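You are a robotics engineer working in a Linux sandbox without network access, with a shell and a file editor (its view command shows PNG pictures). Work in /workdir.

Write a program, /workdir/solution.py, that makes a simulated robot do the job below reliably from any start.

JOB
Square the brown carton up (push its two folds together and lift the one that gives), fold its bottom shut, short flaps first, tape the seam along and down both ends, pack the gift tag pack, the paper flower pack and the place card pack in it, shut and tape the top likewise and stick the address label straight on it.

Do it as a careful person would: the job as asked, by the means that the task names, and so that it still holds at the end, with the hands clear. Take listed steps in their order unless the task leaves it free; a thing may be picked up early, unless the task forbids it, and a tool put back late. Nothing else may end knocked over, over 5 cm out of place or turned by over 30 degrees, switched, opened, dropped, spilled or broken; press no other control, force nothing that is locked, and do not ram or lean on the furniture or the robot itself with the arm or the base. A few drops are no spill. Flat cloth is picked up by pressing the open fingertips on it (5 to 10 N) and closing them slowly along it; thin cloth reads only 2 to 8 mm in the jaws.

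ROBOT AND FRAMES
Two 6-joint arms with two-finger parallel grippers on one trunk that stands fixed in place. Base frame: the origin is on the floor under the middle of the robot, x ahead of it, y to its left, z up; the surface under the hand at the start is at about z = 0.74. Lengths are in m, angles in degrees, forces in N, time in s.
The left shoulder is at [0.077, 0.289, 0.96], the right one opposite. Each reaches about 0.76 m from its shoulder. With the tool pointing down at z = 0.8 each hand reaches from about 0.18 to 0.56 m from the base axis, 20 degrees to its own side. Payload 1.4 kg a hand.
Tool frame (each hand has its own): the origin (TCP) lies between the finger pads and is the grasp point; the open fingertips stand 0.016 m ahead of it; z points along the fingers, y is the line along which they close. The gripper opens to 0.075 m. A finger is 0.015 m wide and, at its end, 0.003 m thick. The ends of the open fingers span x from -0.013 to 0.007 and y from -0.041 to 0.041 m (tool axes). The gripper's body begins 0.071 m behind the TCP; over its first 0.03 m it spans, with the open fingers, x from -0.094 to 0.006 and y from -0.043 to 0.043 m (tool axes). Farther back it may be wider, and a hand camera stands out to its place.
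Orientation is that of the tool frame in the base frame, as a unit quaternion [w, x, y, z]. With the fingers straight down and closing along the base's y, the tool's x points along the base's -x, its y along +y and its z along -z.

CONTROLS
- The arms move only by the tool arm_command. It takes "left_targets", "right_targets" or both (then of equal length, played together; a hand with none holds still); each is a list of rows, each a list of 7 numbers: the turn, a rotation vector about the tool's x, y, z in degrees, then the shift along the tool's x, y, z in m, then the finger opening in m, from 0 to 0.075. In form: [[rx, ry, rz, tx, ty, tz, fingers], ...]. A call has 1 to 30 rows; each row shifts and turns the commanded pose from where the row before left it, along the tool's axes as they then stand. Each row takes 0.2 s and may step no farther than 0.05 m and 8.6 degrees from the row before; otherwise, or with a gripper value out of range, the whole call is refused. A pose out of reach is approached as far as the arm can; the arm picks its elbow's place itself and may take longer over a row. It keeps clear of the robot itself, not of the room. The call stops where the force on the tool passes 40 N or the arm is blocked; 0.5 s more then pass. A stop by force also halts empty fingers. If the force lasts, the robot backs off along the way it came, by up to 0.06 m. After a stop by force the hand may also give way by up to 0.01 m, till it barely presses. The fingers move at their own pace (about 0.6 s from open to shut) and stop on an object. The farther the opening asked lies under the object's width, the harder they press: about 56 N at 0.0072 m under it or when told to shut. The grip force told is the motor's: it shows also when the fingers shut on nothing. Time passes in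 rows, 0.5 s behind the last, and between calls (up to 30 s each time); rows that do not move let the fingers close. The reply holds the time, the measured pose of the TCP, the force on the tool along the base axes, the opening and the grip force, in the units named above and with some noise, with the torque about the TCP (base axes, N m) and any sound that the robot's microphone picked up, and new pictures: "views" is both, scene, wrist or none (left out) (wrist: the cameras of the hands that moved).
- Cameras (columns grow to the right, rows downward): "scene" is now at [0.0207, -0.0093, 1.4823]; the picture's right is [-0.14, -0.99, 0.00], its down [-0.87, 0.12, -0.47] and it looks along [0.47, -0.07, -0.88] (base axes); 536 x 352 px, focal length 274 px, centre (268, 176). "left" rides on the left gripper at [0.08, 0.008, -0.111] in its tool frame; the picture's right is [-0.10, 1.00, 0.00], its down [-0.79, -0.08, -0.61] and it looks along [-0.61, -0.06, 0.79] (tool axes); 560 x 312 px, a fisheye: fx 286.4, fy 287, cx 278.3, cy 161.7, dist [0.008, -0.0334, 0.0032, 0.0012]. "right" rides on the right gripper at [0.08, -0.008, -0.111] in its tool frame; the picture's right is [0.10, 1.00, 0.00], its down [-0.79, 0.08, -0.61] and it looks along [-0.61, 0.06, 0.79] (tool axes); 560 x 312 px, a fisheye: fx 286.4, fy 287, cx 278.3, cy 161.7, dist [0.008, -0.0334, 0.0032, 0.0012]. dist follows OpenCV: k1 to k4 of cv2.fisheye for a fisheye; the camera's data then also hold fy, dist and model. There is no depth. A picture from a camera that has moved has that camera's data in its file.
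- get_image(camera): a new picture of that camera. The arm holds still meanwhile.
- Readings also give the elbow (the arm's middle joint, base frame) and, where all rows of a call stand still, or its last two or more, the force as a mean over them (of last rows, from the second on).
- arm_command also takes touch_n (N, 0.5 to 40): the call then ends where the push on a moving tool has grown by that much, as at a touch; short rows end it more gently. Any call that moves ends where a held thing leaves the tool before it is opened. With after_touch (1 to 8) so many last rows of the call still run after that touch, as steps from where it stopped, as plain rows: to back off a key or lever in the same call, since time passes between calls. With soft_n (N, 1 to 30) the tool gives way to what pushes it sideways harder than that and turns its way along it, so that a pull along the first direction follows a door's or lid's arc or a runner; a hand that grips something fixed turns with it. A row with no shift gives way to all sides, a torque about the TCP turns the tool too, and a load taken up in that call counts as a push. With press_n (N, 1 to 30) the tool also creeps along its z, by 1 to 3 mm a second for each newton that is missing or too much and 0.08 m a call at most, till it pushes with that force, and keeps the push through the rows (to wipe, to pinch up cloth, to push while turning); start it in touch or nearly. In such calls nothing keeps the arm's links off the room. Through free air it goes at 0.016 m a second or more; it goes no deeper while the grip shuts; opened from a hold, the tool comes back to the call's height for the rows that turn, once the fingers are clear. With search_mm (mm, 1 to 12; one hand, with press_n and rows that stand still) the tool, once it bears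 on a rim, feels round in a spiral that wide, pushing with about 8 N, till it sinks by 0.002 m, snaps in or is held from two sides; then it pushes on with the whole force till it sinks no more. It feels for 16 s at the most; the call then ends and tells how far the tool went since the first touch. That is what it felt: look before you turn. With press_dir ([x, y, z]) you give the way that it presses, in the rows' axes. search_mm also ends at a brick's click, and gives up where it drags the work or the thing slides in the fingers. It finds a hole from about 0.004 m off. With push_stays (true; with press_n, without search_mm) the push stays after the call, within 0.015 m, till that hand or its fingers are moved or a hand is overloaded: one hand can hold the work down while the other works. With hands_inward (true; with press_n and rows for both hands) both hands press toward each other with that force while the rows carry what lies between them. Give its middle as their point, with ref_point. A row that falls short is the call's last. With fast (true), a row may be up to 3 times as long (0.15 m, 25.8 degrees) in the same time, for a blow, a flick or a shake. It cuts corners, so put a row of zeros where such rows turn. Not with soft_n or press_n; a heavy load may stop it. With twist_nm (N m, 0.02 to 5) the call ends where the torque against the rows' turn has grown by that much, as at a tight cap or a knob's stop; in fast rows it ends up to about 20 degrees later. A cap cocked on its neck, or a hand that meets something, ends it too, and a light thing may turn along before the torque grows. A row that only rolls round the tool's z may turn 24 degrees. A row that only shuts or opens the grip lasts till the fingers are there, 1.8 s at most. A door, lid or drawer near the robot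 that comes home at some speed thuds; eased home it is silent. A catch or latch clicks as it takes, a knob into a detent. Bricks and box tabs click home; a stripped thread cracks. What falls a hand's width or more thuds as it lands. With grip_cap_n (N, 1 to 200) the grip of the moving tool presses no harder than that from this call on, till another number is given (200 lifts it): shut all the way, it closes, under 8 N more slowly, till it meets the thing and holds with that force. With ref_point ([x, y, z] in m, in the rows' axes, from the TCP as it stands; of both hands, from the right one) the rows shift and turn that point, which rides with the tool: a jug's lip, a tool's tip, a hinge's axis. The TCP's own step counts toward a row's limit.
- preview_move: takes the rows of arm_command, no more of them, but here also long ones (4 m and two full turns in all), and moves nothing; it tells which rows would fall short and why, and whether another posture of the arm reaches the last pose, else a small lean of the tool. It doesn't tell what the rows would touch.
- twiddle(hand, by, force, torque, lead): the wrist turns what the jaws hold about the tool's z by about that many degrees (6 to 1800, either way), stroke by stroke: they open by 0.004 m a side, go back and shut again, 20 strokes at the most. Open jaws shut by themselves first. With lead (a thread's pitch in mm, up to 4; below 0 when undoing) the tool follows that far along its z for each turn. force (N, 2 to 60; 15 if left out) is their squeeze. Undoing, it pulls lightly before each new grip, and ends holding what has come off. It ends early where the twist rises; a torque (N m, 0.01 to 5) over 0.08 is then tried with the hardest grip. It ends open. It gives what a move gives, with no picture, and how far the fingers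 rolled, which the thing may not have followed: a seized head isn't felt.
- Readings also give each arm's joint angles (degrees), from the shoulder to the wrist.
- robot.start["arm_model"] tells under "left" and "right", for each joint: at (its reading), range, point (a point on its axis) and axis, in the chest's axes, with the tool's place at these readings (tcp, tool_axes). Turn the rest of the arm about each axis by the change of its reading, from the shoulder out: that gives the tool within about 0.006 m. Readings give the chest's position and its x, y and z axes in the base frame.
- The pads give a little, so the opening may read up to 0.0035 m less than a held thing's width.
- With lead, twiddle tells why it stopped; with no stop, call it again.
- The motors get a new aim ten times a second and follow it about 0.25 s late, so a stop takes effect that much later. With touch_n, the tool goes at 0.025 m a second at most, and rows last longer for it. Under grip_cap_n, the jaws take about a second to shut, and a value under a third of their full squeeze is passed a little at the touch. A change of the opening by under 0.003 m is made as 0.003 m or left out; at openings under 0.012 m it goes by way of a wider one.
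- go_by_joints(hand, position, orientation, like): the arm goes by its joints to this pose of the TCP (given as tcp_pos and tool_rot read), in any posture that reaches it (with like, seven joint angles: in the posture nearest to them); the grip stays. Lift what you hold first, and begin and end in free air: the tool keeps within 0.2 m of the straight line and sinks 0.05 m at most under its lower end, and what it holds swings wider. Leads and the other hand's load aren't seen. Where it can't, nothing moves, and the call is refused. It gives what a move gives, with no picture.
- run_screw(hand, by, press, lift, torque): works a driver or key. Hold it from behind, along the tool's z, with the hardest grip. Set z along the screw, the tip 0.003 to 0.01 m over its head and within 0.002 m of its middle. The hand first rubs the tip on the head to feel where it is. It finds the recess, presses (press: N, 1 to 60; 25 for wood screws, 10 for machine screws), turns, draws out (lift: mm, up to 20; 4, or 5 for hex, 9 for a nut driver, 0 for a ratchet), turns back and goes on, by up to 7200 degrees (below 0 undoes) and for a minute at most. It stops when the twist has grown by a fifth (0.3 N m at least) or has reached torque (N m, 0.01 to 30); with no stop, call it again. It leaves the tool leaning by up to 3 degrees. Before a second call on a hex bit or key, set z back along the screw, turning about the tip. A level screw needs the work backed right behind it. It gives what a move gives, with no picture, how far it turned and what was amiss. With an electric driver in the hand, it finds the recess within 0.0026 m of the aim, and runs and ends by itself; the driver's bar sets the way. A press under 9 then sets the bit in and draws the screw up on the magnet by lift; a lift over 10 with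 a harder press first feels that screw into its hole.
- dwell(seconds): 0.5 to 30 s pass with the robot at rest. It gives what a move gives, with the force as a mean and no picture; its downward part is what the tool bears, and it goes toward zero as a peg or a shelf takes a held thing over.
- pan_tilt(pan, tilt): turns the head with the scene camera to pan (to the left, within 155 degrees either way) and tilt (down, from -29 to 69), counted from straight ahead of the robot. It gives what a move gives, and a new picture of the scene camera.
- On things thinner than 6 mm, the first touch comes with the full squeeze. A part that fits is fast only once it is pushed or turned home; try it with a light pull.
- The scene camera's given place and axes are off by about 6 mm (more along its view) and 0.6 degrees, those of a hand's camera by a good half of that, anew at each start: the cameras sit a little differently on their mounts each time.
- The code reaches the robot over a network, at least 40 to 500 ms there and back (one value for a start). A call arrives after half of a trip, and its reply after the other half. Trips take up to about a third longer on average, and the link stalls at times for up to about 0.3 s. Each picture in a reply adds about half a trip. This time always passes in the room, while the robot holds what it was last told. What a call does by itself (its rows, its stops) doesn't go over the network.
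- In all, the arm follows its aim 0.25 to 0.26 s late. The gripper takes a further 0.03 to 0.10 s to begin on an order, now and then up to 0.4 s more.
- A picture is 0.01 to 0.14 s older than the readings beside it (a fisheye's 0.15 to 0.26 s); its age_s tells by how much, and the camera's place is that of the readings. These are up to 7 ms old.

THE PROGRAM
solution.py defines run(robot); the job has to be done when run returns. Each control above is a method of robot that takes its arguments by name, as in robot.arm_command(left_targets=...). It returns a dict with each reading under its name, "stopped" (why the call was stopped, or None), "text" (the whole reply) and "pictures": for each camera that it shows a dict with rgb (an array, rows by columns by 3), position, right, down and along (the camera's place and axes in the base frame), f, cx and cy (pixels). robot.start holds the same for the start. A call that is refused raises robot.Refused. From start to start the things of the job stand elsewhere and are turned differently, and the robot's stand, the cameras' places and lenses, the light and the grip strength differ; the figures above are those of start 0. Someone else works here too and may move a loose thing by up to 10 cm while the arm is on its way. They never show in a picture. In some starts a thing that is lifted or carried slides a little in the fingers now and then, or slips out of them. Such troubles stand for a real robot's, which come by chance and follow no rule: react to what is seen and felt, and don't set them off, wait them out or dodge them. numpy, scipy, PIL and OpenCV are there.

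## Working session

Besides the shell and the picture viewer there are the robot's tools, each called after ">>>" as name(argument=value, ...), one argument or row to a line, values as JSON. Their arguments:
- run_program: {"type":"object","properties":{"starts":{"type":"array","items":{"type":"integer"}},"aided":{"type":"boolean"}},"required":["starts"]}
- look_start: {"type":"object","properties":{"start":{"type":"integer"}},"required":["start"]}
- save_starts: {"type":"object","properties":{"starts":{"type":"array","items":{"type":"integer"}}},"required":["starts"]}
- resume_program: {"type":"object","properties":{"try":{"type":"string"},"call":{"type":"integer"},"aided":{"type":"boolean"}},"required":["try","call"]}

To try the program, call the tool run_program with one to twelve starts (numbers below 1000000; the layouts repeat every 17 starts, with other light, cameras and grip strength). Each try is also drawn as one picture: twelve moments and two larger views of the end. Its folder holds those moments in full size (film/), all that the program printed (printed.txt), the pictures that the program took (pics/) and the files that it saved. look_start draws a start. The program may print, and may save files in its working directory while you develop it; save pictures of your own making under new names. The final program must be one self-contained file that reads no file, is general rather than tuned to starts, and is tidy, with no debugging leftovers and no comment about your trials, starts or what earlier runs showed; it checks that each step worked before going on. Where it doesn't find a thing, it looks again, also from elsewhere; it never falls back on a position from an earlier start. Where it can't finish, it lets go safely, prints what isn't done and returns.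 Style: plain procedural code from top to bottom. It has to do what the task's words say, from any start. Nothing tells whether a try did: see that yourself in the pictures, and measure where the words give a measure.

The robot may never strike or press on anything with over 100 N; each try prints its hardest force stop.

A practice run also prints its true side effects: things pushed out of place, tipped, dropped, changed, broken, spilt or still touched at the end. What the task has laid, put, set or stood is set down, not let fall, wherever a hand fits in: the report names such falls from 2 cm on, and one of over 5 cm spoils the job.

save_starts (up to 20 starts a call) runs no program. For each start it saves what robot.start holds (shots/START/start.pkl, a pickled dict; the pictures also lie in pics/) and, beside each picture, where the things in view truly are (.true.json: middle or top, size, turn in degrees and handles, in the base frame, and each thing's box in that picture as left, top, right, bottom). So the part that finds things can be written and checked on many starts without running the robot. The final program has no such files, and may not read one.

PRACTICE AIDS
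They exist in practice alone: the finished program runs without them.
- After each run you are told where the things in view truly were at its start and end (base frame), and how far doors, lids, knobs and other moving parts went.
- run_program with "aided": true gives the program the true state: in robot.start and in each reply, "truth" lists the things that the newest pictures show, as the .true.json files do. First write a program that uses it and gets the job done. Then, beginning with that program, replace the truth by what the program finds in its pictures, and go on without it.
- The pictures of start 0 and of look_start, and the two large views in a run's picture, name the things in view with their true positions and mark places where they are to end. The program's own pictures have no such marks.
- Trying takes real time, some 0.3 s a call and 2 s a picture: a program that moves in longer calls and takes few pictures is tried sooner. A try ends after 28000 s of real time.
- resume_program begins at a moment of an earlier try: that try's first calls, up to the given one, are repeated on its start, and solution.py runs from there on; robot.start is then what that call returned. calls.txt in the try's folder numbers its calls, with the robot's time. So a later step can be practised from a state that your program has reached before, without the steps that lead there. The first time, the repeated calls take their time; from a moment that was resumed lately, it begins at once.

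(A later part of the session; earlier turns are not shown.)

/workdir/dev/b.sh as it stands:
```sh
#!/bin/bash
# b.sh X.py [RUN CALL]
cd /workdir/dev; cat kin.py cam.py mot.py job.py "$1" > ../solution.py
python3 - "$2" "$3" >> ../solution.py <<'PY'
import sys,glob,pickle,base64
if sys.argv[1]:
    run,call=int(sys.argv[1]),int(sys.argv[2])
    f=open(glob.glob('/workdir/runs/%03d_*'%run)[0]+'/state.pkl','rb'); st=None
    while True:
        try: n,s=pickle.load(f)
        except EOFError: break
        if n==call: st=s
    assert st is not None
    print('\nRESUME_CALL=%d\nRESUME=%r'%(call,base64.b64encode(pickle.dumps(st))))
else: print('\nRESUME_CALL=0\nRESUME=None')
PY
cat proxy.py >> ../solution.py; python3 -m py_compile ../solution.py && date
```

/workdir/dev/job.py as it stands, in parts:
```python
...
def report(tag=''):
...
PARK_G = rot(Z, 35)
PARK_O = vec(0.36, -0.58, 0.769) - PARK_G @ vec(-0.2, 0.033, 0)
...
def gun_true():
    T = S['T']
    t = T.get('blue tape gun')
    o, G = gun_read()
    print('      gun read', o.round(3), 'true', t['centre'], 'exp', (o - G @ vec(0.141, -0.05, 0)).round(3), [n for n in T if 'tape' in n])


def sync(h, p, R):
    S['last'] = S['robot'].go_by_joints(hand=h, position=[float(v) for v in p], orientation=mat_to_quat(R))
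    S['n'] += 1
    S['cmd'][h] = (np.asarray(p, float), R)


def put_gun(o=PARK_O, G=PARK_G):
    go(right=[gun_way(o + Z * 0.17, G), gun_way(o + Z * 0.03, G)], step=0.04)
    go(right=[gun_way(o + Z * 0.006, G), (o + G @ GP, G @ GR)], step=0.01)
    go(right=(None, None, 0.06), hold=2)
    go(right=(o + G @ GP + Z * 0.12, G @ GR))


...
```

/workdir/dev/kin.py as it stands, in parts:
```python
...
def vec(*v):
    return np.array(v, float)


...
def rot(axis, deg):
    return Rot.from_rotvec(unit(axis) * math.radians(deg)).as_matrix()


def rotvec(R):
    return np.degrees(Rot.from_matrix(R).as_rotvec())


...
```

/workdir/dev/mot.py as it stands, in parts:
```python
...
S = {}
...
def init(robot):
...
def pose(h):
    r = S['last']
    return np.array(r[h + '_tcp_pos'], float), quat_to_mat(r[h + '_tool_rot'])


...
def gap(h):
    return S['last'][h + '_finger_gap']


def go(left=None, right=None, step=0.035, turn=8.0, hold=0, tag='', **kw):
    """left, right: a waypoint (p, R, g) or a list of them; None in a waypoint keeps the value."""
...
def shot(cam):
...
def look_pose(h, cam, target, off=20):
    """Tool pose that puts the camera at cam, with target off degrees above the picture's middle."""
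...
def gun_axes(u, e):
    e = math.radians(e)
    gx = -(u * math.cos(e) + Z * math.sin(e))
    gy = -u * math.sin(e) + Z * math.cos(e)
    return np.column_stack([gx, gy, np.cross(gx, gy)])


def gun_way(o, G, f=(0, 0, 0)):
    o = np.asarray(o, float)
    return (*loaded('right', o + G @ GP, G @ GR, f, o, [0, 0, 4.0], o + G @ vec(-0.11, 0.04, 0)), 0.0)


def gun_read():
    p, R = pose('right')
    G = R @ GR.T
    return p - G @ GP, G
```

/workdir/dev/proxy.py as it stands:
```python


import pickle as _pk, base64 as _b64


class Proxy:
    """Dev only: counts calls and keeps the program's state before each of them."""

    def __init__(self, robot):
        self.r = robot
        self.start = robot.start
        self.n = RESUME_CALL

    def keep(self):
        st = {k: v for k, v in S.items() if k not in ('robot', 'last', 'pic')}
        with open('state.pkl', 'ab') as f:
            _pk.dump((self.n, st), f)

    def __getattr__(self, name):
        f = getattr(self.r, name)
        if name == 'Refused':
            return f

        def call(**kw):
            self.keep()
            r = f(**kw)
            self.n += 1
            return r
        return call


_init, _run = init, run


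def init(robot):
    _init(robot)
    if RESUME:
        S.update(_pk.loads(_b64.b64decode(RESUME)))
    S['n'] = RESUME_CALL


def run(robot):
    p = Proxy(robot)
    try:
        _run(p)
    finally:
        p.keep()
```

View /workdir/pics/a.png

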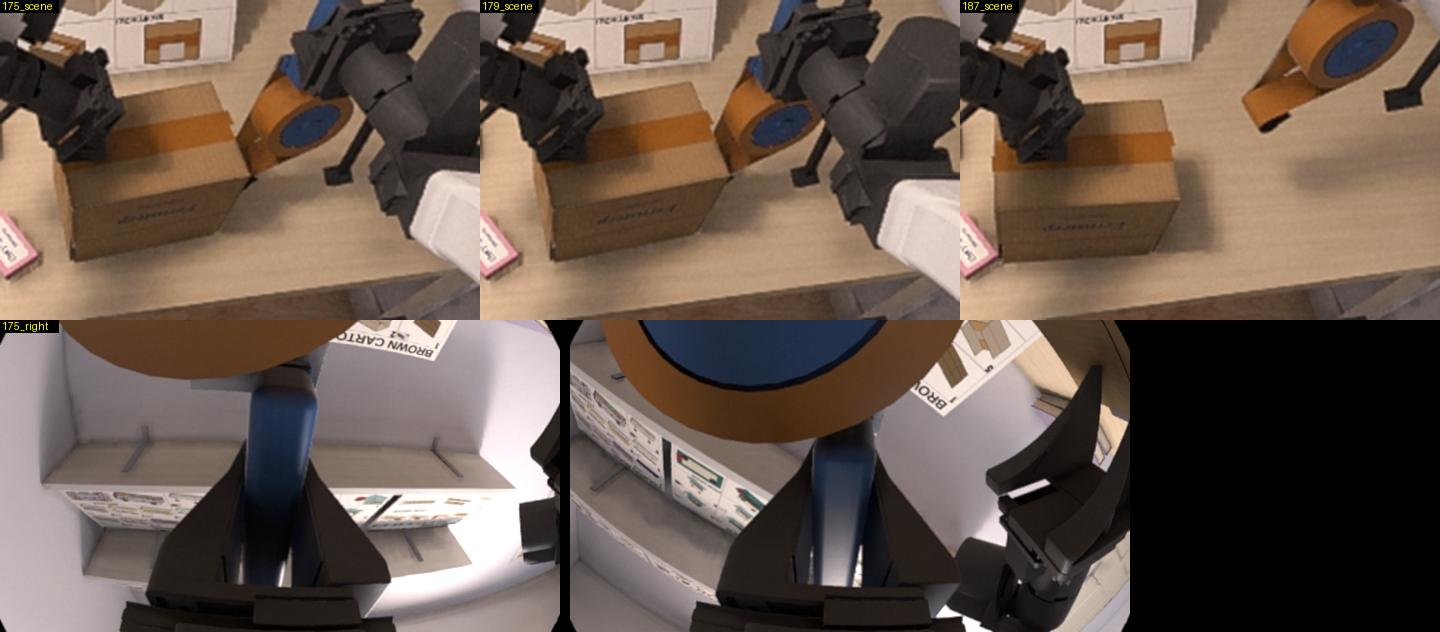

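```bash
cd /workdir/dev; cat > p4.py <<'E'


def run(robot):
    init(robot); S['quiet'] = 0
    rim = 0.907
    c, psi = vec(0.4127, -0.1743, 0), 4
    W = rot(Z, psi); u = W @ Y
    off = np.zeros(3)
    def at(s, z): return c + u * s + Z * (rim + z) + off
    shot('right')
    go(right=[gun_way(vec(0.52, -0.47, 0.90), rot(Z, 20) @ rot(Y, 45) @ rot(Z, -45)), gun_way(at(-0.23, -0.03), gun_axes(u, 88))] if 0 else
       [gun_way(PARK_O + (at(-0.23, -0.03) - PARK_O) * k + Z * 0.17 * (1 - k), PARK_G @ Rot.from_rotvec(np.radians(rotvec(PARK_G.T @ gun_axes(u, 88))) * k).as_matrix()) for k in np.linspace(0, 1, 9)[1:]], step=0.045)
    go(right=gun_way(at(-0.16, -0.05), gun_axes(u, 88)), step=0.02)
    shot('right'); report(); gun_true()
    t = S['T']['blue tape gun']; print(t)
    o, G = gun_read()
    d = np.array(t['centre']) - (o - G @ vec(0.141, -0.05, 0))
    off = at(-0.16, -0.05) - (o + d) - X * 0.004
    print('off', off)
    go(right=gun_way(at(-0.135, -0.05), gun_axes(u, 88)), step=0.02)
    for f in (2, 3.5, 5, 7):
        go(right=gun_way(at(-0.1225, -0.06), gun_axes(u, 88), u * f), step=0.008, tag=str(f))
        go(right=gun_way(at(-0.1225, -0.03), gun_axes(u, 88), u * f + Z), step=0.008)
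    report(); gun_true()
    go(right=gun_way(at(-0.1225, 0.0), gun_axes(u, 88), u * 6 + Z), step=0.008)
    go(right=[gun_way(at(-0.119, 0.012), gun_axes(u, 88), u * 3 - Z * 1), gun_way(at(-0.108, 0.0125), gun_axes(u, 88), u * 1 - Z * 6)], step=0.008)
    go(right=gun_way(at(-0.05, 0.0125), gun_axes(u, 88), u * 1 - Z * 6), step=0.01)
    go(right=[gun_way(at(-0.06, 0.05), gun_axes(u, 88)), gun_way(at(-0.25, 0.05), gun_axes(u, 88))], step=0.03)
    shot('left'); report()
    put_gun()
    p, R = look_pose('right', vec(0.40, -0.45, 0.97), c + u * -0.11 + Z * 0.87)
    sync('right', p, R); shot('right')
E
./b.sh p4.py 39 127
```

```text
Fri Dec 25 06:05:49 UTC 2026
```

>>> resume_program(
  try="runs/039_start0",
  call=127,
  aided=true,
)

```text
start 0: the program ran to its end; ended at 306 s after 28 calls; force stops 0; side effects: order carton back bottom is still touched; order carton front bottom is still touched; picture: runs/040_start0/film.png
truly, at the start (base frame, m): brown carton middle [0.417, -0.15, 0.742], turned -90.0 degrees; gift tag pack middle [0.37, 0.026, 0.752], turned 28.0 degrees; brown carton inside top [0.377, -0.15, 0.818], turned -90.0 degrees; paper flower pack middle [0.328, 0.137, 0.757], turned -158.0 degrees; place card pack middle [0.443, 0.137, 0.755], turned -147.0 degrees; address label middle [0.544, 0.1, 0.815], turned -90.0 degrees; brown carton front bottom flap middle [0.333, -0.15, 0.742], turned to 0.0 degrees (shut 90.0, open 0.0); brown carton left bottom flap middle [0.337, -0.115, 0.748], turned to 0.0 degrees (shut 90.0, open 0.0); brown carton back bottom flap middle [0.333, -0.3, 0.751], turned to 0.0 degrees (shut 90.0, open 0.0); brown carton left wall middle [0.417, -0.115, 0.748], turned to 2.0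 degrees (shut 90.0, open 0.0); brown carton back wall middle [0.417, -0.3, 0.751], turned to 178.0 degrees (shut 90.0, open 0.0); brown carton front top flap middle [0.501, -0.15, 0.742], turned to 0.0 degrees (shut 90.0, open 0.0); brown carton left top flap middle [0.497, -0.115, 0.748], turned to 0.0 degrees (shut 90.0, open 0.0); brown carton back top flap middle [0.501, -0.3, 0.751], turned to 0.0 degrees (shut 90.0, open 0.0); label feeder middle [0.577, 0.1, 0.777], turned -90.0 degrees; blue tape gun middle [0.457, -0.515, 0.769], turned 0.0 degrees
truly, at the end (base frame, m): brown carton middle [0.49, -0.173, 0.861], turned 95.0 degrees; gift tag pack middle [0.37, 0.026, 0.752], turned 28.0 degrees; brown carton inside top [0.414, -0.179, 0.901], turned 95.0 degrees; paper flower pack middle [0.328, 0.137, 0.757], turned -158.0 degrees; place card pack middle [0.443, 0.137, 0.755], turned -147.0 degrees; address label middle [0.544, 0.1, 0.815], turned -90.0 degrees; brown carton right bottom flap middle [0.406, -0.102, 0.903], turned to 90.4 degrees (shut 90.0, open 0.0); brown carton left wall middle [0.422, -0.287, 0.861], turned to 87.4 degrees (shut 90.0, open 0.0); brown carton right wall middle [0.405, -0.064, 0.861], turned to 87.4 degrees (shut 90.0, open 0.0); brown carton front bottom flap middle [0.452, -0.176, 0.907], turned to 90.3 degrees (shut 90.0, open 0.0); brown carton back bottom flap middle [0.375, -0.175, 0.907], turned to 90.3 degrees (shut 90.0, open 0.0); brown carton left bottom flap middle [0.421, -0.249, 0.902], turned to 92.5 degrees (shut 90.0, open 0.0); brown carton left top flap middle [0.422, -0.287, 0.782], turned to -0.0 degrees (shut 90.0, open 0.0); brown carton back wall middle [0.337, -0.178, 0.861], turned to 92.6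 degrees (shut 90.0, open 0.0); brown carton right top flap middle [0.405, -0.064, 0.781], turned to -0.0 degrees (shut 90.0, open 0.0); brown carton front top flap middle [0.489, -0.173, 0.778], turned to 1.9 degrees (shut 90.0, open 0.0)
truly, parts that move: brown carton front bottom flap turns from 90 (shut) to 0 (open) degrees: 0 at the start, 0 to 90.4 on the way, 90.3 at the end; brown carton left bottom flap turns from 90 (shut) to 0 (open) degrees: 0 at the start, 0 to 92.5 on the way, 92.5 at the end; brown carton back bottom flap turns from 90 (shut) to 0 (open) degrees: 0 at the start, 0 to 90.3 on the way, 90.3 at the end; brown carton left wall turns from 90 (shut) to 0 (open) degrees: 2 at the start, 2 to 87.4 on the way, 87.4 at the end; brown carton back wall turns from 90 (shut) to 0 (open) degrees: 178 at the start, 92.6 to 178 on the way, 92.6 at the end; brown carton front top flap turns from 90 (shut) to 0 (open) degrees: 0 at the start, 0 to 2.5 on the way, 1.9 at the end; brown carton left top flap turns from 90 (shut) to 0 (open) degrees: 0 at the start, 0 to 0 on the way, -0 at the end; brown carton back top flap turns from 90 (shut) to 0 (open) degrees: 0 at the start, 0 to 3.8 on the way, 3.8 at the end
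, 0.125, 0.058], 'yaw': 168.0, 'tilt': 84, 'foot_top_z': [0.808, 1.124], 'handles': [[0.432, -0.359, 1.06]]}
off [ 0.002  -0.0065  0.033 ]
#133 t270  r [ 0.428 -0.34   1.089] e [ -7.   2. -19.] [2. 6. 0.] F [0.6, -0.9, -7.4] g 0.0219 56.2
#134 t271 2 r [ 0.429 -0.33   1.08 ] e [ -5.  -7. -16.] [-2.  5. -2.] F [1.4, -4.4, -2.4] g 0.0219 56.5
#135 t273  r [ 0.428 -0.329  1.113] e [ -6.  -7. -19.] [-2.  5. -2.] F [0.1, -3.8, -4.3] g 0.0219 56.1
#136 t275 3.5 r [ 0.428 -0.329  1.081] e [ -5. -12. -13.] [-4.  4. -3.] F [-0.6, -3.7, -2.8] g 0.0219 56.4
#137 t276  r [ 0.43  -0.328  1.111] e [ -3. -11. -19.] [-4.  5. -3.] F [0.4, -4.4, -6.1] g 0.0219 55.9
#138 t278 5 r [ 0.428 -0.328  1.078] e [ -4. -16. -14.] [-5.  3. -4.] F [-1.4, -3.5, -5.2] g 0.0219 56.0
#139 t279  r [ 0.429 -0.327  1.11 ] e [ -4. -15. -18.] [-5.  4. -4.] F [1.7, -5.4, -5.8] g 0.0219 55.6
#140 t281 7 r [ 0.426 -0.326  1.08 ] e [ -5. -21.  -9.] [-7.  3. -6.] F [-0.6, -6.2, -0.6] g 0.0219 56.1
#141 t283  r [ 0.429 -0.326  1.109] e [ -2. -21. -16.] [-7.  4. -5.] F [1.0, -4.6, -6.0] g 0.0219 55.8
#142 pic scene
     wall [87.4] [0.491, -0.172, 0.862] 94.0 90 in [0.415, -0.178, 0.902] bB 90 fB 90 lB 92 rB 90 bT 3 fT 2 rT -0 []
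      gun read [ 0.417 -0.301  0.914] true [0.426, -0.348, 1.021] exp [ 0.423 -0.345  1.056] ['blue tape gun']
#143 t284  r [ 0.429 -0.325  1.145] e [ -3. -17. -12.] [-5.  3. -4.] F [-2.9, -4.3, -4.8] g 0.0219 56.1
     heard: rip
#144 t286  r [ 0.426 -0.31   1.146] e [-3.  1.  9.] [ 2. -1.  0.] F [-1.3, 0.3, -0.3] g 0.0219 55.6
#145 t288  r [ 0.422 -0.252  1.148] e [-3.  1. 11.] [ 2. -0. -0.] F [0.0, -2.0, 1.9] g 0.0219 56.2
#146 t290  r [ 0.439 -0.455  1.185] e [ -3.   2. -19.] [ 4.  5. -0.] F [-1.9, 3.0, -7.9] g 0.0219 56.6
     heard: snap
#147 pic left
#148 pic scene
     wall [87.4] [0.49, -0.173, 0.861] 95.0 90 in [0.414, -0.179, 0.901] bB 90 fB 90 lB 92 rB 90 bT 4 fT 2 rT -0 []
#149 t293  r [ 0.415 -0.491  1.121] e [ 44.  84. 324.] [-80. -24.  76.] F [-0.1, 0.5, -0.1] g 0.0 41.3
     heard: thud | stopped in row 7 (right hand): the held thing left the tool; the commanded pose is now the measured one
#151 t302  r [ 0.371 -0.581  0.767] e [ 7. -4.  5.] [-1. -2. -0.] F [3.6, -2.8, 5.2] g 0.0 40.4
#152 t304  r [ 0.367 -0.579  0.765] e [ 3. -2.  3.] [-0. -1. -0.] F [2.0, 0.4, 1.7] g 0.0604 0.1
#153 t305  r [ 0.366 -0.578  0.881] e [ 2. -0. -1.] [ 0. -0. -0.] F [0.2, -0.3, -1.5] g 0.0604 0.0
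look [ 0.3821 -0.3518  0.8761] 17.53182984236659 0.8085279667564933
#155 pic right
```

```bash
cd /workdir; head -c 1500 runs/040_start0/printed.txt; python3 dev/v.py 40 3 0.85 r0 r1 r2 s1 s2 f-1
```

```text
#128 pic right
#129 t268  r [ 0.431 -0.43   1.071] e [ -9.   1. -21.] [ 3.  5. -0.] F [2.2, -2.0, -3.5] g 0.0219 57.0
#130 t269  r [ 0.428 -0.36   1.054] e [ -7.   1. -21.] [2. 6. 0.] F [2.2, 0.8, -1.7] g 0.0219 55.6
#131 pic right
#132 pic scene
     wall [87.4] [0.491, -0.173, 0.861] 94.0 90 in [0.415, -0.179, 0.901] bB 90 fB 90 lB 92 rB 90 bT 3 fT 2 rT -0 []
      gun read [ 0.416 -0.332  0.858] true [0.424, -0.374, 0.966] exp [ 0.422 -0.378  1.001] ['blue tape gun']
{'name': 'blue tape gun', 'centre': [0.424, -0.374, 0.966], 'size': [0.307, 0.125, 0.058], 'yaw': 168.0, 'tilt': 84, 'foot_top_z': [0.808, 1.124], 'handles': [[0.432, -0.359, 1.06]]}
off [ 0.002  -0.0065  0.033 ]
#133 t270  r [ 0.428 -0.34   1.089] e [ -7.   2. -19.] [2. 6. 0.] F [0.6, -0.9, -7.4] g 0.0219 56.2
#134 t271 2 r [ 0.429 -0.33   1.08 ] e [ -5.  -7. -16.] [-2.  5. -2.] F [1.4, -4.4, -2.4] g 0.0219 56.5
#135 t273  r [ 0.428 -0.329  1.113] e [ -6.  -7. -19.] [-2.  5. -2.] F [0.1, -3.8, -4.3] g 0.0219 56.1
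#136 t275 3.5 r [ 0.428 -0.329  1.081] e [ -5. -12. -13.] [-4.  4. -3.] F [-0.6, -3.7, -2.8] g 0.0219 56.4
#137 t276  r [ 0.43  -0.328  1.111] e [ -3. -11. -19.] [-4.  5. -3.] F [0.4, -4.4, -6.1] g 0.0219 55.9
#138 t278 5 r [ 0.428 -0.328  1.078] e [ -4. -16. -14.] [-5.  3. -4.] F [-1.4, -3.5, -5.2] g 0.0219 56.0
#139 t279  r [ 0.429 -0.327  1.11 ] e [ -4. -15. -18.] [-5.  4. -4.] F [1.7, -5.4, -5.8] g 0.0219 55.6
#140 t281 7 r [ 0.426 -0.326  1.08 ] e [ -5. -21.  -9.] [-7.  3. -6.] F [-0.6, -6.2, -0/workdir/runs/040_start0 7 (1632, 680)
```

View /workdir/pics/a.png

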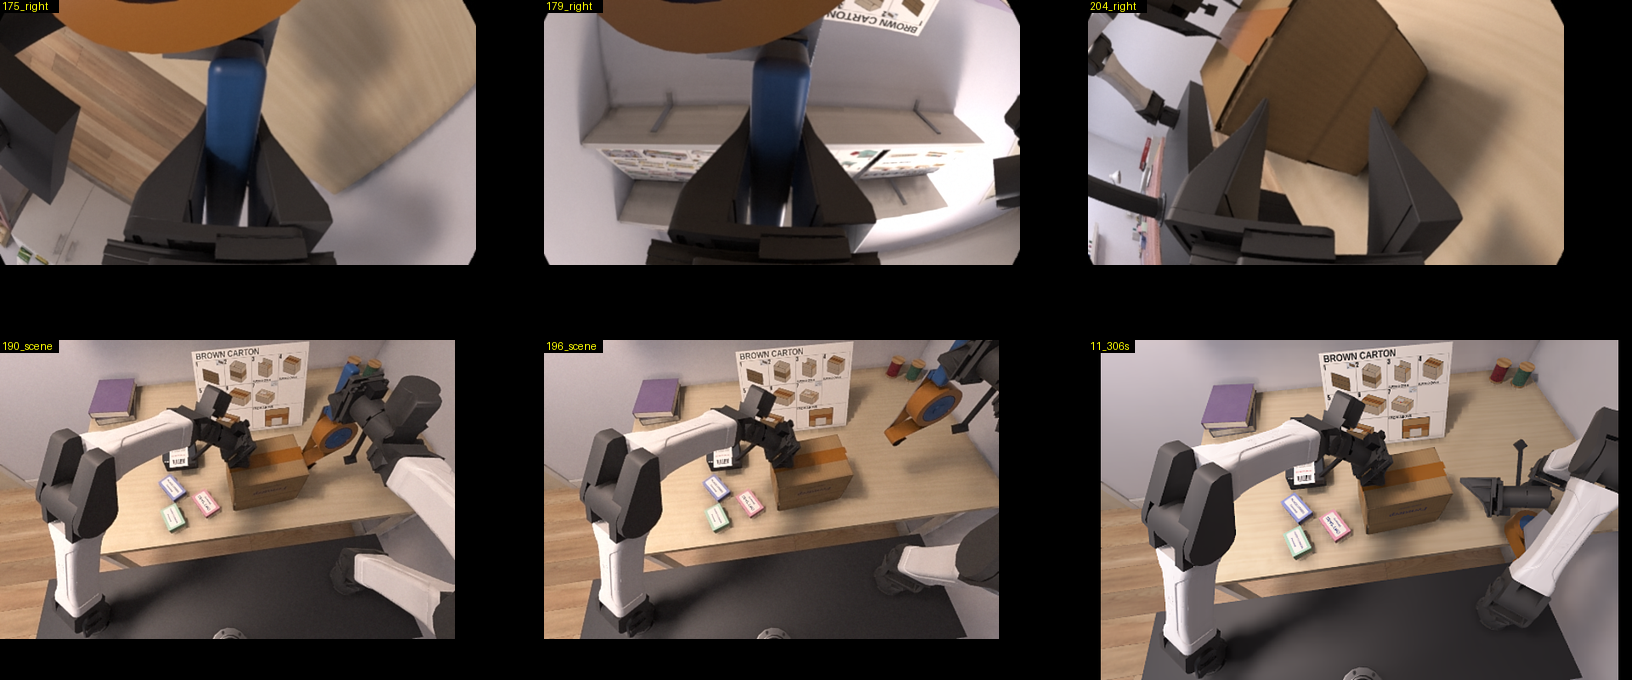

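```bash
cd /workdir/dev; cat > p4.py <<'E'


def run(robot):
    init(robot); S['quiet'] = 0
    rim = 0.907
    c, psi = vec(0.4127, -0.1743, 0), 4
    W = rot(Z, psi); u = W @ Y
    off = vec(0.002, -0.0065, 0.025)
    def at(s, z): return c + u * s + Z * (rim + z) + off
    go(right=gun_way(at(-0.1225, -0.03), gun_axes(u, 92), u * 6 - Z), step=0.008)
    go(right=gun_way(at(-0.1225, -0.06), gun_axes(u, 92), u * 6 - Z), step=0.008)
    report(); gun_true()
    go(right=gun_way(at(-0.1225, -0.0), gun_axes(u, 92), u * 6 + Z), step=0.008)
    go(right=gun_way(at(-0.16, -0.0), gun_axes(u, 92)), step=0.01)
    go(right=gun_way(at(-0.20, -0.0), gun_axes(u, 92)), step=0.01)
    go(right=gun_way(at(-0.25, -0.0), gun_axes(u, 92)), step=0.01)
    go(right=gun_way(at(-0.28, -0.0), gun_axes(u, 92)), step=0.01)
    put_gun()
    p, R = look_pose('right', vec(0.40, -0.45, 0.97), c + u * -0.11 + Z * 0.87)
    sync('right', p, R); shot('right')
E
./b.sh p4.py 40 143
```

```text
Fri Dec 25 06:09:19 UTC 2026
```

>>> resume_program(
  try="runs/040_start0",
  call=143,
  aided=true,
)

```text
start 0: the program ran to its end; ended at 308 s after 14 calls; force stops 0; side effects: order carton back bottom is still touched; order carton front bottom is still touched; picture: runs/041_start0/film.png
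truly, at the start (base frame, m): brown carton middle [0.417, -0.15, 0.742], turned -90.0 degrees; gift tag pack middle [0.37, 0.026, 0.752], turned 28.0 degrees; brown carton inside top [0.377, -0.15, 0.818], turned -90.0 degrees; paper flower pack middle [0.328, 0.137, 0.757], turned -158.0 degrees; place card pack middle [0.443, 0.137, 0.755], turned -147.0 degrees; address label middle [0.544, 0.1, 0.815], turned -90.0 degrees; brown carton front bottom flap middle [0.333, -0.15, 0.742], turned to 0.0 degrees (shut 90.0, open 0.0); brown carton left bottom flap middle [0.337, -0.115, 0.748], turned to 0.0 degrees (shut 90.0, open 0.0); brown carton back bottom flap middle [0.333, -0.3, 0.751], turned to 0.0 degrees (shut 90.0, open 0.0); brown carton left wall middle [0.417, -0.115, 0.748], turned to 2.0 degrees (shut 90.0, open 0.0); brown carton back wall middle [0.417, -0.3, 0.751], turned to 178.0 degrees (shut 90.0, open 0.0); brown carton front top flap middle [0.501, -0.15, 0.742], turned to 0.0 degrees (shut 90.0, open 0.0); brown carton left top flap middle [0.497, -0.115, 0.748], turned to 0.0 degrees (shut 90.0, open 0.0); brown carton back top flap middle [0.501, -0.3, 0.751], turned to 0.0 degrees (shut 90.0, open 0.0); label feeder middle [0.577, 0.1, 0.777], turned -90.0 degrees; blue tape gun middle [0.457, -0.515, 0.769], turned 0.0 degrees
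truly, at the end (base frame, m): brown carton middle [0.487, -0.173, 0.861], turned 95.0 degrees; gift tag pack middle [0.37, 0.026, 0.752], turned 28.0 degrees; brown carton inside top [0.41, -0.179, 0.901], turned 95.0 degrees; paper flower pack middle [0.328, 0.137, 0.757], turned -158.0 degrees; place card pack middle [0.443, 0.137, 0.755], turned -147.0 degrees; address label middle [0.544, 0.1, 0.815], turned -90.0 degrees; brown carton right bottom flap middle [0.402, -0.103, 0.903], turned to 90.5 degrees (shut 90.0, open 0.0); brown carton left wall middle [0.418, -0.287, 0.861], turned to 87.4 degrees (shut 90.0, open 0.0); brown carton right wall middle [0.401, -0.064, 0.861], turned to 87.4 degrees (shut 90.0, open 0.0); brown carton front bottom flap middle [0.448, -0.176, 0.907], turned to 90.4 degrees (shut 90.0, open 0.0); brown carton back bottom flap middle [0.371, -0.176, 0.907], turned to 90.3 degrees (shut 90.0, open 0.0); brown carton left bottom flap middle [0.417, -0.249, 0.901], turned to 92.5 degrees (shut 90.0, open 0.0); brown carton left top flap middle [0.419, -0.287, 0.781], turned to -0.0 degrees (shut 90.0, open 0.0); brown carton back wall middle [0.333, -0.179, 0.861], turned to 92.6 degrees (shut 90.0, open 0.0); brown carton right top flap middle [0.401, -0.064, 0.781], turned to -0.0 degrees (shut 90.0, open 0.0); brown carton front top flap middle [0.487, -0.173, 0.778], turned to -0.8 degrees (shut 90.0, open 0.0)
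truly, parts that move: brown carton front bottom flap turns from 90 (shut) to 0 (open) degrees: 0 at the start, 0 to 90.4 on the way, 90.4 at the end; brown carton left bottom flap turns from 90 (shut) to 0 (open) degrees: 0 at the start, 0 to 92.5 on the way, 92.5 at the end; brown carton back bottom flap turns from 90 (shut) to 0 (open) degrees: 0 at the start, 0 to 90.3 on the way, 90.3 at the end; brown carton left wall turns from 90 (shut) to 0 (open) degrees: 2 at the start, 2 to 87.4 on the way, 87.4 at the end; brown carton back wall turns from 90 (shut) to 0 (open) degrees: 178 at the start, 92.6 to 178 on the way, 92.6 at the end; brown carton front top flap turns from 90 (shut) to 0 (open) degrees: 0 at the start, -0.8 to 2.5 on the way, -0.8 at the end; brown carton left top flap turns from 90 (shut) to 0 (open) degrees: 0 at the start, 0 to 0 on the way, -0 at the end; brown carton back top flap turns from 90 (shut) to 0 (open) degrees: 0 at the start, 0 to 6.6 on the way, 6.6 at the end
#144 t286  r [ 0.428 -0.322  1.132] e [-3.  0. 29.] [ 4. -4. -1.] F [-0.1, -1.9, 9.5] g 0.0219 55.8
#145 t288  r [ 0.429 -0.321  1.124] e [-3.  1. 51.] [ 4. -9. -1.] F [-1.8, -2.5, 15.2] g 0.022 56.3
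#146 pic scene
     wall [87.4] [0.491, -0.173, 0.861] 95.0 90 in [0.414, -0.179, 0.901] bB 90 fB 90 rB 90 bT 3 fT 2 rT -0 []
      gun read [ 0.446 -0.248  0.94 ] true [0.431, -0.322, 1.044] exp [ 0.433 -0.327  1.067] ['blue tape gun']
#147 t290  r [ 0.428 -0.321  1.132] e [ -4.   1. -11.] [ 2.  5. -0.] F [0.1, -0.4, -5.0] g 0.0219 56.2
     heard: rip
#148 t292  r [ 0.431 -0.379  1.126] e [ -7.   2. -20.] [ 3.  5. -0.] F [0.3, 0.2, -6.7] g 0.0219 55.8
#149 t294  r [ 0.434 -0.418  1.128] e [ -6.   3. -17.] [ 3.  5. -1.] F [-1.1, 0.8, -5.5] g 0.0219 55.5
     heard: snap
#150 t296  r [ 0.437 -0.47   1.126] e [ -6.   1. -17.] [ 3.  4. -1.] F [-0.1, 2.9, -5.4] g 0.0219 56.0
#151 t297  r [ 0.44  -0.498  1.125] e [ -6.   2. -16.] [ 3.  4. -0.] F [-2.6, 3.8, -6.2] g 0.0219 56.6
#152 t302  r [ 0.353 -0.575  0.794] e [-18.  -1.  -3.] [-1.  3. -0.] F [1.3, -1.7, -3.5] g 0.0219 56.1
#153 t304  r [ 0.356 -0.573  0.763] e [-9.  4.  1.] [0. 0. 0.] F [-2.7, 1.1, 1.9] g 0.0219 56.1
#154 t306  r [ 0.352 -0.573  0.762] e [-12.   4.   0.] [0. 1. 0.] F [-0.4, -0.1, 0.2] g 0.0599 0.1
#155 t307  r [ 0.35  -0.569  0.881] e [-14.   8.  -1.] [ 1.  1. -0.] F [0.1, 0.1, -2.0] g 0.0599 0.0
look [ 0.3821 -0.3518  0.8761] 17.53182984236659 0.8085279667564933
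#157 pic right
```

```bash
cd /workdir/dev; cat > p4.py <<'E'


def run(robot):
    init(robot); S['quiet'] = 0
    rim = 0.907
    c, psi = vec(0.4127, -0.1743, 0), 4
    W = rot(Z, psi); u = W @ Y
    off = vec(0.002, -0.0065, 0.033)
    def at(s, z): return c + u * s + Z * (rim + z) + off
    for z in (-0.024, -0.018, -0.012, -0.006):
        r = go(right=gun_way(at(-0.1225, z), gun_axes(u, 88), u * 5 + Z), step=0.008, tag=str(z))
        if 'rip' in r['text']:
            break
    report(); gun_true()
    for z in (-0.035, -0.05, -0.07):
        go(right=gun_way(at(-0.1225, z), gun_axes(u, 88), u * 5 - Z), step=0.008, tag=str(z))
    report(); gun_true()
    go(right=gun_way(at(-0.16, -0.06), gun_axes(u, 92)), step=0.01)
    go(right=gun_way(at(-0.25, -0.06), gun_axes(u, 92)), step=0.02)
    put_gun()
    p, R = look_pose('right', vec(0.40, -0.45, 0.97), c + u * -0.11 + Z * 0.87)
    sync('right', p, R); shot('right')
E
./b.sh p4.py 40 142
```

```text
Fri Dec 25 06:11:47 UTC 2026
```

>>> resume_program(
  try="runs/040_start0",
  call=142,
  aided=true,
)

```text
start 0: the program ran to its end; ended at 302 s after 14 calls; force stops 0; side effects: order carton back bottom is still touched; order carton front bottom is still touched; picture: runs/042_start0/film.png
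truly, at the start (base frame, m): brown carton middle [0.417, -0.15, 0.742], turned -90.0 degrees; gift tag pack middle [0.37, 0.026, 0.752], turned 28.0 degrees; brown carton inside top [0.377, -0.15, 0.818], turned -90.0 degrees; paper flower pack middle [0.328, 0.137, 0.757], turned -158.0 degrees; place card pack middle [0.443, 0.137, 0.755], turned -147.0 degrees; address label middle [0.544, 0.1, 0.815], turned -90.0 degrees; brown carton front bottom flap middle [0.333, -0.15, 0.742], turned to 0.0 degrees (shut 90.0, open 0.0); brown carton left bottom flap middle [0.337, -0.115, 0.748], turned to 0.0 degrees (shut 90.0, open 0.0); brown carton back bottom flap middle [0.333, -0.3, 0.751], turned to 0.0 degrees (shut 90.0, open 0.0); brown carton left wall middle [0.417, -0.115, 0.748], turned to 2.0 degrees (shut 90.0, open 0.0); brown carton back wall middle [0.417, -0.3, 0.751], turned to 178.0 degrees (shut 90.0, open 0.0); brown carton front top flap middle [0.501, -0.15, 0.742], turned to 0.0 degrees (shut 90.0, open 0.0); brown carton left top flap middle [0.497, -0.115, 0.748], turned to 0.0 degrees (shut 90.0, open 0.0); brown carton back top flap middle [0.501, -0.3, 0.751], turned to 0.0 degrees (shut 90.0, open 0.0); label feeder middle [0.577, 0.1, 0.777], turned -90.0 degrees; blue tape gun middle [0.457, -0.515, 0.769], turned 0.0 degrees
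truly, at the end (base frame, m): brown carton middle [0.491, -0.173, 0.861], turned 94.0 degrees; gift tag pack middle [0.37, 0.026, 0.752], turned 28.0 degrees; brown carton inside top [0.414, -0.179, 0.901], turned 94.0 degrees; paper flower pack middle [0.328, 0.137, 0.757], turned -158.0 degrees; place card pack middle [0.443, 0.137, 0.755], turned -147.0 degrees; address label middle [0.544, 0.1, 0.815], turned -90.0 degrees; brown carton right bottom flap middle [0.407, -0.103, 0.903], turned to 90.4 degrees (shut 90.0, open 0.0); brown carton left wall middle [0.423, -0.288, 0.861], turned to 87.4 degrees (shut 90.0, open 0.0); brown carton right wall middle [0.405, -0.065, 0.861], turned to 87.4 degrees (shut 90.0, open 0.0); brown carton back bottom flap middle [0.375, -0.176, 0.907], turned to 90.2 degrees (shut 90.0, open 0.0); brown carton front bottom flap middle [0.453, -0.176, 0.907], turned to 90.2 degrees (shut 90.0, open 0.0); brown carton left bottom flap middle [0.421, -0.25, 0.902], turned to 92.5 degrees (shut 90.0, open 0.0); brown carton left top flap middle [0.423, -0.288, 0.782], turned to -0.0 degrees (shut 90.0, open 0.0); brown carton back wall middle [0.337, -0.179, 0.861], turned to 92.6 degrees (shut 90.0, open 0.0); brown carton right top flap middle [0.406, -0.065, 0.781], turned to -0.0 degrees (shut 90.0, open 0.0); brown carton front top flap middle [0.49, -0.174, 0.778], turned to 1.8 degrees (shut 90.0, open 0.0)
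truly, parts that move: brown carton front bottom flap turns from 90 (shut) to 0 (open) degrees: 0 at the start, 0 to 90.3 on the way, 90.2 at the end; brown carton left bottom flap turns from 90 (shut) to 0 (open) degrees: 0 at the start, 0 to 92.5 on the way, 92.5 at the end; brown carton back bottom flap turns from 90 (shut) to 0 (open) degrees: 0 at the start, 0 to 90.3 on the way, 90.2 at the end; brown carton left wall turns from 90 (shut) to 0 (open) degrees: 2 at the start, 2 to 87.4 on the way, 87.4 at the end; brown carton back wall turns from 90 (shut) to 0 (open) degrees: 178 at the start, 92.6 to 178 on the way, 92.6 at the end; brown carton front top flap turns from 90 (shut) to 0 (open) degrees: 0 at the start, 0 to 2.5 on the way, 1.8 at the end; brown carton left top flap turns from 90 (shut) to 0 (open) degrees: 0 at the start, 0 to 0 on the way, -0 at the end; brown carton back top flap turns from 90 (shut) to 0 (open) degrees: 0 at the start, 0 to 3.4 on the way, 3.4 at the end
#143 t283 -0.024 r [ 0.504 -0.453  1.156] e [  71. -141.   23.] [ 27.   9. -24.] F [-0.2, -0.4, -1.0] g 0.0 40.7
#144 pic scene
     wall [87.4] [0.491, -0.173, 0.861] 94.0 90 in [0.414, -0.179, 0.901] bB 90 fB 90 lB 92 rB 90 bT 3 fT 2 rT -0 []
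      gun read [ 0.513 -0.328  1.003] true [0.426, -0.348, 1.021] exp [ 0.494 -0.439  1.102] ['blue tape gun']
#145 t284 -0.035 r [ 0.502 -0.442  1.137] e [  70. -130.   25.] [ 27.   9. -24.] F [0.6, -1.2, 2.4] g 0.0 41.2
#146 t285 -0.05 r [ 0.5   -0.434  1.123] e [  68. -122.   27.] [ 27.  10. -24.] F [0.0, -1.6, 1.3] g 0.0 40.6
#147 t287 -0.07 r [ 0.5   -0.425  1.105] e [  68. -113.   29.] [ 27.  10. -24.] F [0.9, -1.1, 1.3] g 0.0 40.8
#148 pic scene
     wall [87.4] [0.491, -0.173, 0.861] 94.0 90 in [0.414, -0.179, 0.901] bB 90 fB 90 lB 92 rB 90 bT 3 fT 2 rT -0 []
      gun read [ 0.501 -0.298  0.953] true [0.426, -0.348, 1.021] exp [ 0.488 -0.41   1.052] ['blue tape gun']
#149 t289  r [ 0.477 -0.491  1.09 ] e [  39. -111.   -4.] [ 27.  10. -24.] F [-1.3, 2.3, -0.2] g 0.0 40.7
#150 t290  r [ 0.443 -0.565  1.05 ] e [ -1. -94. -40.] [ 27.  10. -24.] F [-0.8, 1.9, 0.6] g 0.0 40.9
#151 t296  r [ 0.316 -0.484  0.767] e [-55.  90. -30.] [ 27.  10. -24.] F [-0.3, -0.4, 2.9] g 0.0 40.8
#152 t298  r [ 0.312 -0.471  0.749] e [-52. 106. -13.] [ 28.   8. -24.] F [-2.7, -13.5, 24.9] g 0.0 40.9
#153 t299  r [ 0.308 -0.449  0.763] e [-56. 128.   1.] [ 34.   9. -24.] F [-3.5, -8.5, 31.3] g 0.0587 0.1
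#154 t300  r [ 0.315 -0.524  0.843] e [-49.  53. -39.] [ 27.   9. -24.] F [-1.4, 2.0, 0.1] g 0.0599 0.0
look [ 0.3821 -0.3518  0.8761] 17.53182984236659 0.8085279667564933
#156 pic right
```

```bash
cd /workdir; sed -n '120,146p' runs/042_start0/calls.txt | cut -c1-200; echo; sed -n '120,150p' runs/040_start0/calls.txt | cut -c1-200; ls runs/042_start0/pics runs/042_start0/film; python3 dev/v.py 42 3 0.7 f0 f1 f2 f-1
```

```text
120 246.9 s arm_command
121 247.0 s get_image
122 251.2 s arm_command
123 252.8 s arm_command
124 254.7 s arm_command
125 256.4 s arm_command
126 259.1 s arm_command
127 262.1 s arm_command
128 262.1 s get_image
129 267.0 s arm_command
130 268.4 s arm_command
131 268.4 s get_image
132 268.6 s get_image
133 269.6 s arm_command
134 270.8 s arm_command
135 272.4 s arm_command
136 274.0 s arm_command
137 275.6 s arm_command
138 277.2 s arm_command
139 278.8 s arm_command
140 280.4 s arm_command
141 282.0 s arm_command
142 282.1 s get_image
143 283.1 s arm_command
144 283.2 s get_image
145 284.4 s arm_command
146 285.4 s arm_command

120 246.9 s arm_command
121 247.0 s get_image
122 251.2 s arm_command
123 252.8 s arm_command
124 254.7 s arm_command
125 256.4 s arm_command
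126 259.1 s arm_command
127 262.1 s arm_command
128 262.1 s get_image
129 267.6 s arm_command
130 269.0 s arm_command
131 269.1 s get_image
132 269.2 s get_image
133 270.2 s arm_command
134 271.4 s arm_command
135 273.0 s arm_command
136 274.6 s arm_command
137 276.2 s arm_command
138 277.8 s arm_command
139 279.4 s arm_command
140 281.0 s arm_command
141 282.6 s arm_command
142 282.7 s get_image
143 284.2 s arm_command
144 286.0 s arm_command
145 287.8 s arm_command
146 290.4 s arm_command
147 290.5 s get_image
148 290.6 s get_image
149 293.0 s arm_command
150 299.6 s arm_command
runs/042_start0/film:
00_259s.png
01_259s.png
02_274s.png
03_274s.png
04_282s.png
05_282s.png
06_283s.png
07_283s.png
08_287s.png
09_287s.png
10_302s.png
11_302s.png

runs/042_start0/pics:
192_scene.json
192_scene.png
194_scene.json
194_scene.png
198_scene.json
198_scene.png
206_right.json
206_right.png
/workdir/runs/042_start0 4 (1344, 560)
```

View /workdir/pics/a.png

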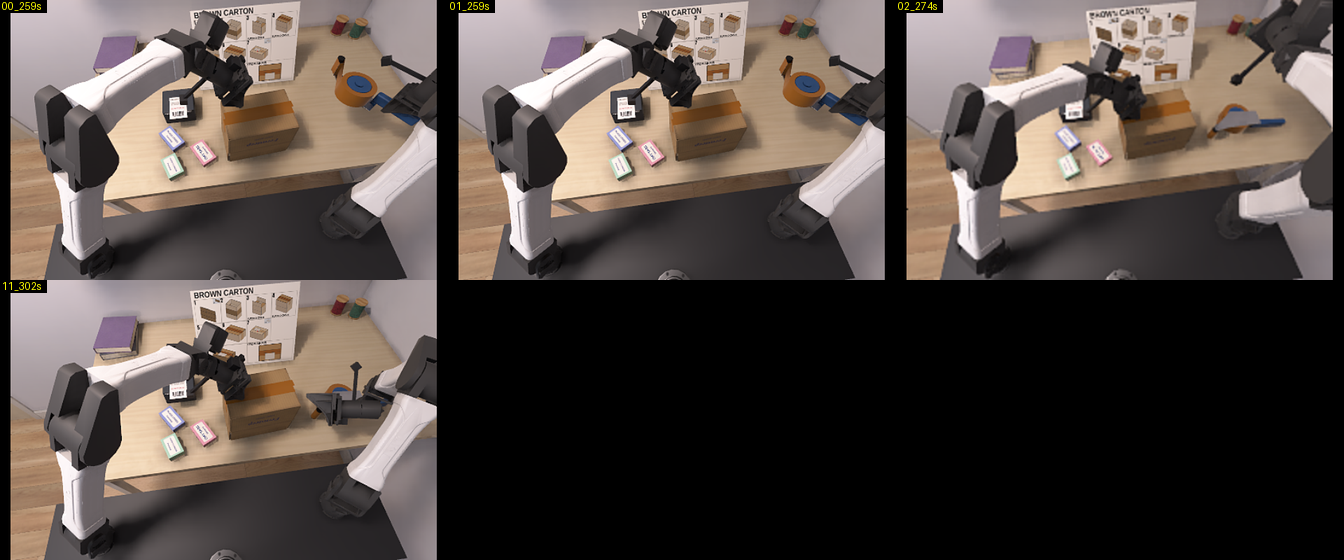

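```bash
cd /workdir/dev; python3 - <<'E'
s=open('p4.py').read()
s=s.replace("    for z in (-0.024,","    if gap('right') < 0.01:\n        print('lost'); return\n    for z in (-0.024,")
open('p4.py','w').write(s)
E
./b.sh p4.py 40 141
```

```text
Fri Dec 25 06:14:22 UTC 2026
```

>>> resume_program(
  try="runs/040_start0",
  call=141,
  aided=true,
)

```text
start 0: the program ran to its end; ended at 302 s after 14 calls; force stops 0; side effects: order carton back bottom is still touched; order carton front bottom is still touched; picture: runs/043_start0/film.png
truly, at the start (base frame, m): brown carton middle [0.417, -0.15, 0.742], turned -90.0 degrees; gift tag pack middle [0.37, 0.026, 0.752], turned 28.0 degrees; brown carton inside top [0.377, -0.15, 0.818], turned -90.0 degrees; paper flower pack middle [0.328, 0.137, 0.757], turned -158.0 degrees; place card pack middle [0.443, 0.137, 0.755], turned -147.0 degrees; address label middle [0.544, 0.1, 0.815], turned -90.0 degrees; brown carton front bottom flap middle [0.333, -0.15, 0.742], turned to 0.0 degrees (shut 90.0, open 0.0); brown carton left bottom flap middle [0.337, -0.115, 0.748], turned to 0.0 degrees (shut 90.0, open 0.0); brown carton back bottom flap middle [0.333, -0.3, 0.751], turned to 0.0 degrees (shut 90.0, open 0.0); brown carton left wall middle [0.417, -0.115, 0.748], turned to 2.0 degrees (shut 90.0, open 0.0); brown carton back wall middle [0.417, -0.3, 0.751], turned to 178.0 degrees (shut 90.0, open 0.0); brown carton front top flap middle [0.501, -0.15, 0.742], turned to 0.0 degrees (shut 90.0, open 0.0); brown carton left top flap middle [0.497, -0.115, 0.748], turned to 0.0 degrees (shut 90.0, open 0.0); brown carton back top flap middle [0.501, -0.3, 0.751], turned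 to 0.0 degrees (shut 90.0, open 0.0); label feeder middle [0.577, 0.1, 0.777], turned -90.0 degrees; blue tape gun middle [0.457, -0.515, 0.769], turned 0.0 degrees
truly, at the end (base frame, m): brown carton middle [0.491, -0.173, 0.861], turned 94.0 degrees; gift tag pack middle [0.37, 0.026, 0.752], turned 28.0 degrees; brown carton inside top [0.414, -0.179, 0.901], turned 94.0 degrees; paper flower pack middle [0.328, 0.137, 0.757], turned -158.0 degrees; place card pack middle [0.443, 0.137, 0.755], turned -147.0 degrees; address label middle [0.544, 0.1, 0.815], turned -90.0 degrees; brown carton right bottom flap middle [0.407, -0.102, 0.903], turned to 90.4 degrees (shut 90.0, open 0.0); brown carton left wall middle [0.423, -0.287, 0.861], turned to 87.4 degrees (shut 90.0, open 0.0); brown carton right wall middle [0.405, -0.064, 0.861], turned to 87.4 degrees (shut 90.0, open 0.0); brown carton back bottom flap middle [0.375, -0.175, 0.907], turned to 90.3 degrees (shut 90.0, open 0.0); brown carton front bottom flap middle [0.453, -0.176, 0.907], turned to 90.4 degrees (shut 90.0, open 0.0); brown carton left bottom flap middle [0.421, -0.249, 0.902], turned to 92.5 degrees (shut 90.0, open 0.0); brown carton left top flap middle [0.423, -0.287, 0.781], turned to -0.0 degrees (shut 90.0, open 0.0); brown carton back wall middle [0.337, -0.178, 0.861], turned to 92.6 degrees (shut 90.0, open 0.0); brown carton right top flap middle [0.406, -0.064, 0.781], turned to -0.0 degrees (shut 90.0, open 0.0); brown carton front top flap middle [0.489, -0.173, 0.778], turned to 2.2 degrees (shut 90.0, open 0.0)
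truly, parts that move: brown carton front bottom flap turns from 90 (shut) to 0 (open) degrees: 0 at the start, 0 to 90.4 on the way, 90.4 at the end; brown carton left bottom flap turns from 90 (shut) to 0 (open) degrees: 0 at the start, 0 to 92.5 on the way, 92.5 at the end; brown carton back bottom flap turns from 90 (shut) to 0 (open) degrees: 0 at the start, 0 to 90.3 on the way, 90.3 at the end; brown carton left wall turns from 90 (shut) to 0 (open) degrees: 2 at the start, 2 to 87.4 on the way, 87.4 at the end; brown carton back wall turns from 90 (shut) to 0 (open) degrees: 178 at the start, 92.6 to 178 on the way, 92.6 at the end; brown carton front top flap turns from 90 (shut) to 0 (open) degrees: 0 at the start, 0 to 2.5 on the way, 2.2 at the end; brown carton left top flap turns from 90 (shut) to 0 (open) degrees: 0 at the start, 0 to 0 on the way, -0 at the end; brown carton back top flap turns from 90 (shut) to 0 (open) degrees: 0 at the start, 0 to 3.5 on the way, 3.5 at the end
#142 t284 -0.024 r [ 0.428 -0.326  1.118] e [ -5. -15. -16.] [-5.  5. -4.] F [1.6, -5.0, -6.6] g 0.0219 55.9
#143 pic scene
     wall [87.4] [0.491, -0.173, 0.861] 94.0 90 in [0.415, -0.179, 0.901] bB 90 fB 90 lB 92 rB 90 bT 3 fT 2 rT -0 []
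      gun read [ 0.417 -0.302  0.922] true [0.425, -0.349, 1.029] exp [ 0.422 -0.346  1.065] ['blue tape gun']
#144 t285 -0.035 r [ 0.426 -0.327  1.101] e [ -5. -15. -10.] [-5.  3. -4.] F [1.5, -5.7, -2.6] g 0.0219 55.9
#145 t286 -0.05 r [ 0.425 -0.326  1.086] e [ -7. -15. -11.] [-5.  4. -4.] F [1.9, -6.9, -1.4] g 0.0219 55.7
#146 t287 -0.07 r [ 0.426 -0.327  1.064] e [ -6. -15. -12.] [-5.  4. -4.] F [-0.3, -5.3, -1.5] g 0.0219 55.9
#147 pic scene
     wall [87.4] [0.491, -0.173, 0.861] 94.0 90 in [0.415, -0.179, 0.901] bB 90 fB 90 lB 92 rB 90 bT 3 fT 2 rT -0 []
      gun read [ 0.41  -0.302  0.869] true [0.421, -0.349, 0.977] exp [ 0.418 -0.346  1.011] ['blue tape gun']
#148 t289  r [ 0.43  -0.378  1.073] e [ -8.   3. -21.] [ 2.  6. -0.] F [-2.3, 2.8, -5.4] g 0.0219 55.8
#149 t291  r [ 0.436 -0.469  1.074] e [ -8.   3. -16.] [ 3.  5. -1.] F [-2.2, 3.1, -4.4] g 0.0219 56.0
#150 t296  r [ 0.351 -0.575  0.791] e [-20.  -1.  -6.] [-1.  4. -0.] F [0.0, 1.0, -2.6] g 0.0219 56.6
#151 t298  r [ 0.352 -0.573  0.763] e [-12.   4.   1.] [0. 0. 0.] F [-0.4, -0.3, -1.0] g 0.0219 56.1
#152 t300  r [ 0.349 -0.571  0.761] e [-15.   6.  -1.] [ 0.  1. -0.] F [-0.5, -0.3, 0.2] g 0.0599 0.3
#153 t301  r [ 0.352 -0.573  0.88 ] e [-12.   4.  -2.] [ 1.  2. -0.] F [-0.2, 0.0, -2.5] g 0.0599 0.0
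look [ 0.3821 -0.3518  0.8761] 17.53182984236659 0.8085279667564933
#155 pic right
```

```bash
cd /workdir/dev; cat >> mot.py <<'E'


def heard(r):
    return [w.strip() for l in r['text'].split('\n') if l.startswith('heard:') for w in l[6:].split(',')]
E
cat > p4.py <<'E'


def run(robot):
    init(robot); S['quiet'] = 1
    rim = 0.907
    c, psi = vec(0.4127, -0.1743, 0), 4
    W = rot(Z, psi); u = W @ Y
    off = vec(0.002, -0.0065, 0.033)
    def at(s, z): return c + u * s + Z * (rim + z) + off
    for z in (-0.024, -0.019, -0.014, -0.009, -0.004):
        r = go(right=gun_way(at(-0.1225, z), gun_axes(u, 88), u * 5 + Z), step=0.008, tag=str(z))
        print(z, pose('right')[0], heard(r))
        if 'rip' in heard(r):
            break
    for z in (-0.035, -0.05, -0.07):
        r = go(right=gun_way(at(-0.1225, z), gun_axes(u, 88), u * 5 - Z), step=0.008, tag=str(z))
        print(z, pose('right')[0], heard(r))
    go(right=gun_way(at(-0.16, -0.06), gun_axes(u, 92)), step=0.01)
    go(right=gun_way(at(-0.25, -0.06), gun_axes(u, 92)), step=0.02)
    G1 = gun_axes(u, 88); o1 = at(-0.25, -0.06)
    def sw(k): return gun_way(PARK_O + (o1 - PARK_O) * k + Z * 0.07 * (1 - k), PARK_G @ Rot.from_rotvec(np.radians(rotvec(PARK_G.T @ G1)) * k).as_matrix())
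    for i in range(5):
        for ks in (np.linspace(1, 0, 9)[1:], np.linspace(0, 1, 9)[1:]):
            go(right=[sw(k) for k in ks], step=0.045)
            print(i, gap('right'))
            if gap('right') < 0.01:
                break
        if gap('right') < 0.01:
            break
    shot('right')
    if gap('right') > 0.01:
        put_gun()
    p, R = look_pose('right', vec(0.40, -0.45, 0.97), c + u * -0.11 + Z * 0.87)
    sync('right', p, R); shot('right')
E
./b.sh p4.py 40 141
```

```text
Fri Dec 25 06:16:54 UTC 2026
```

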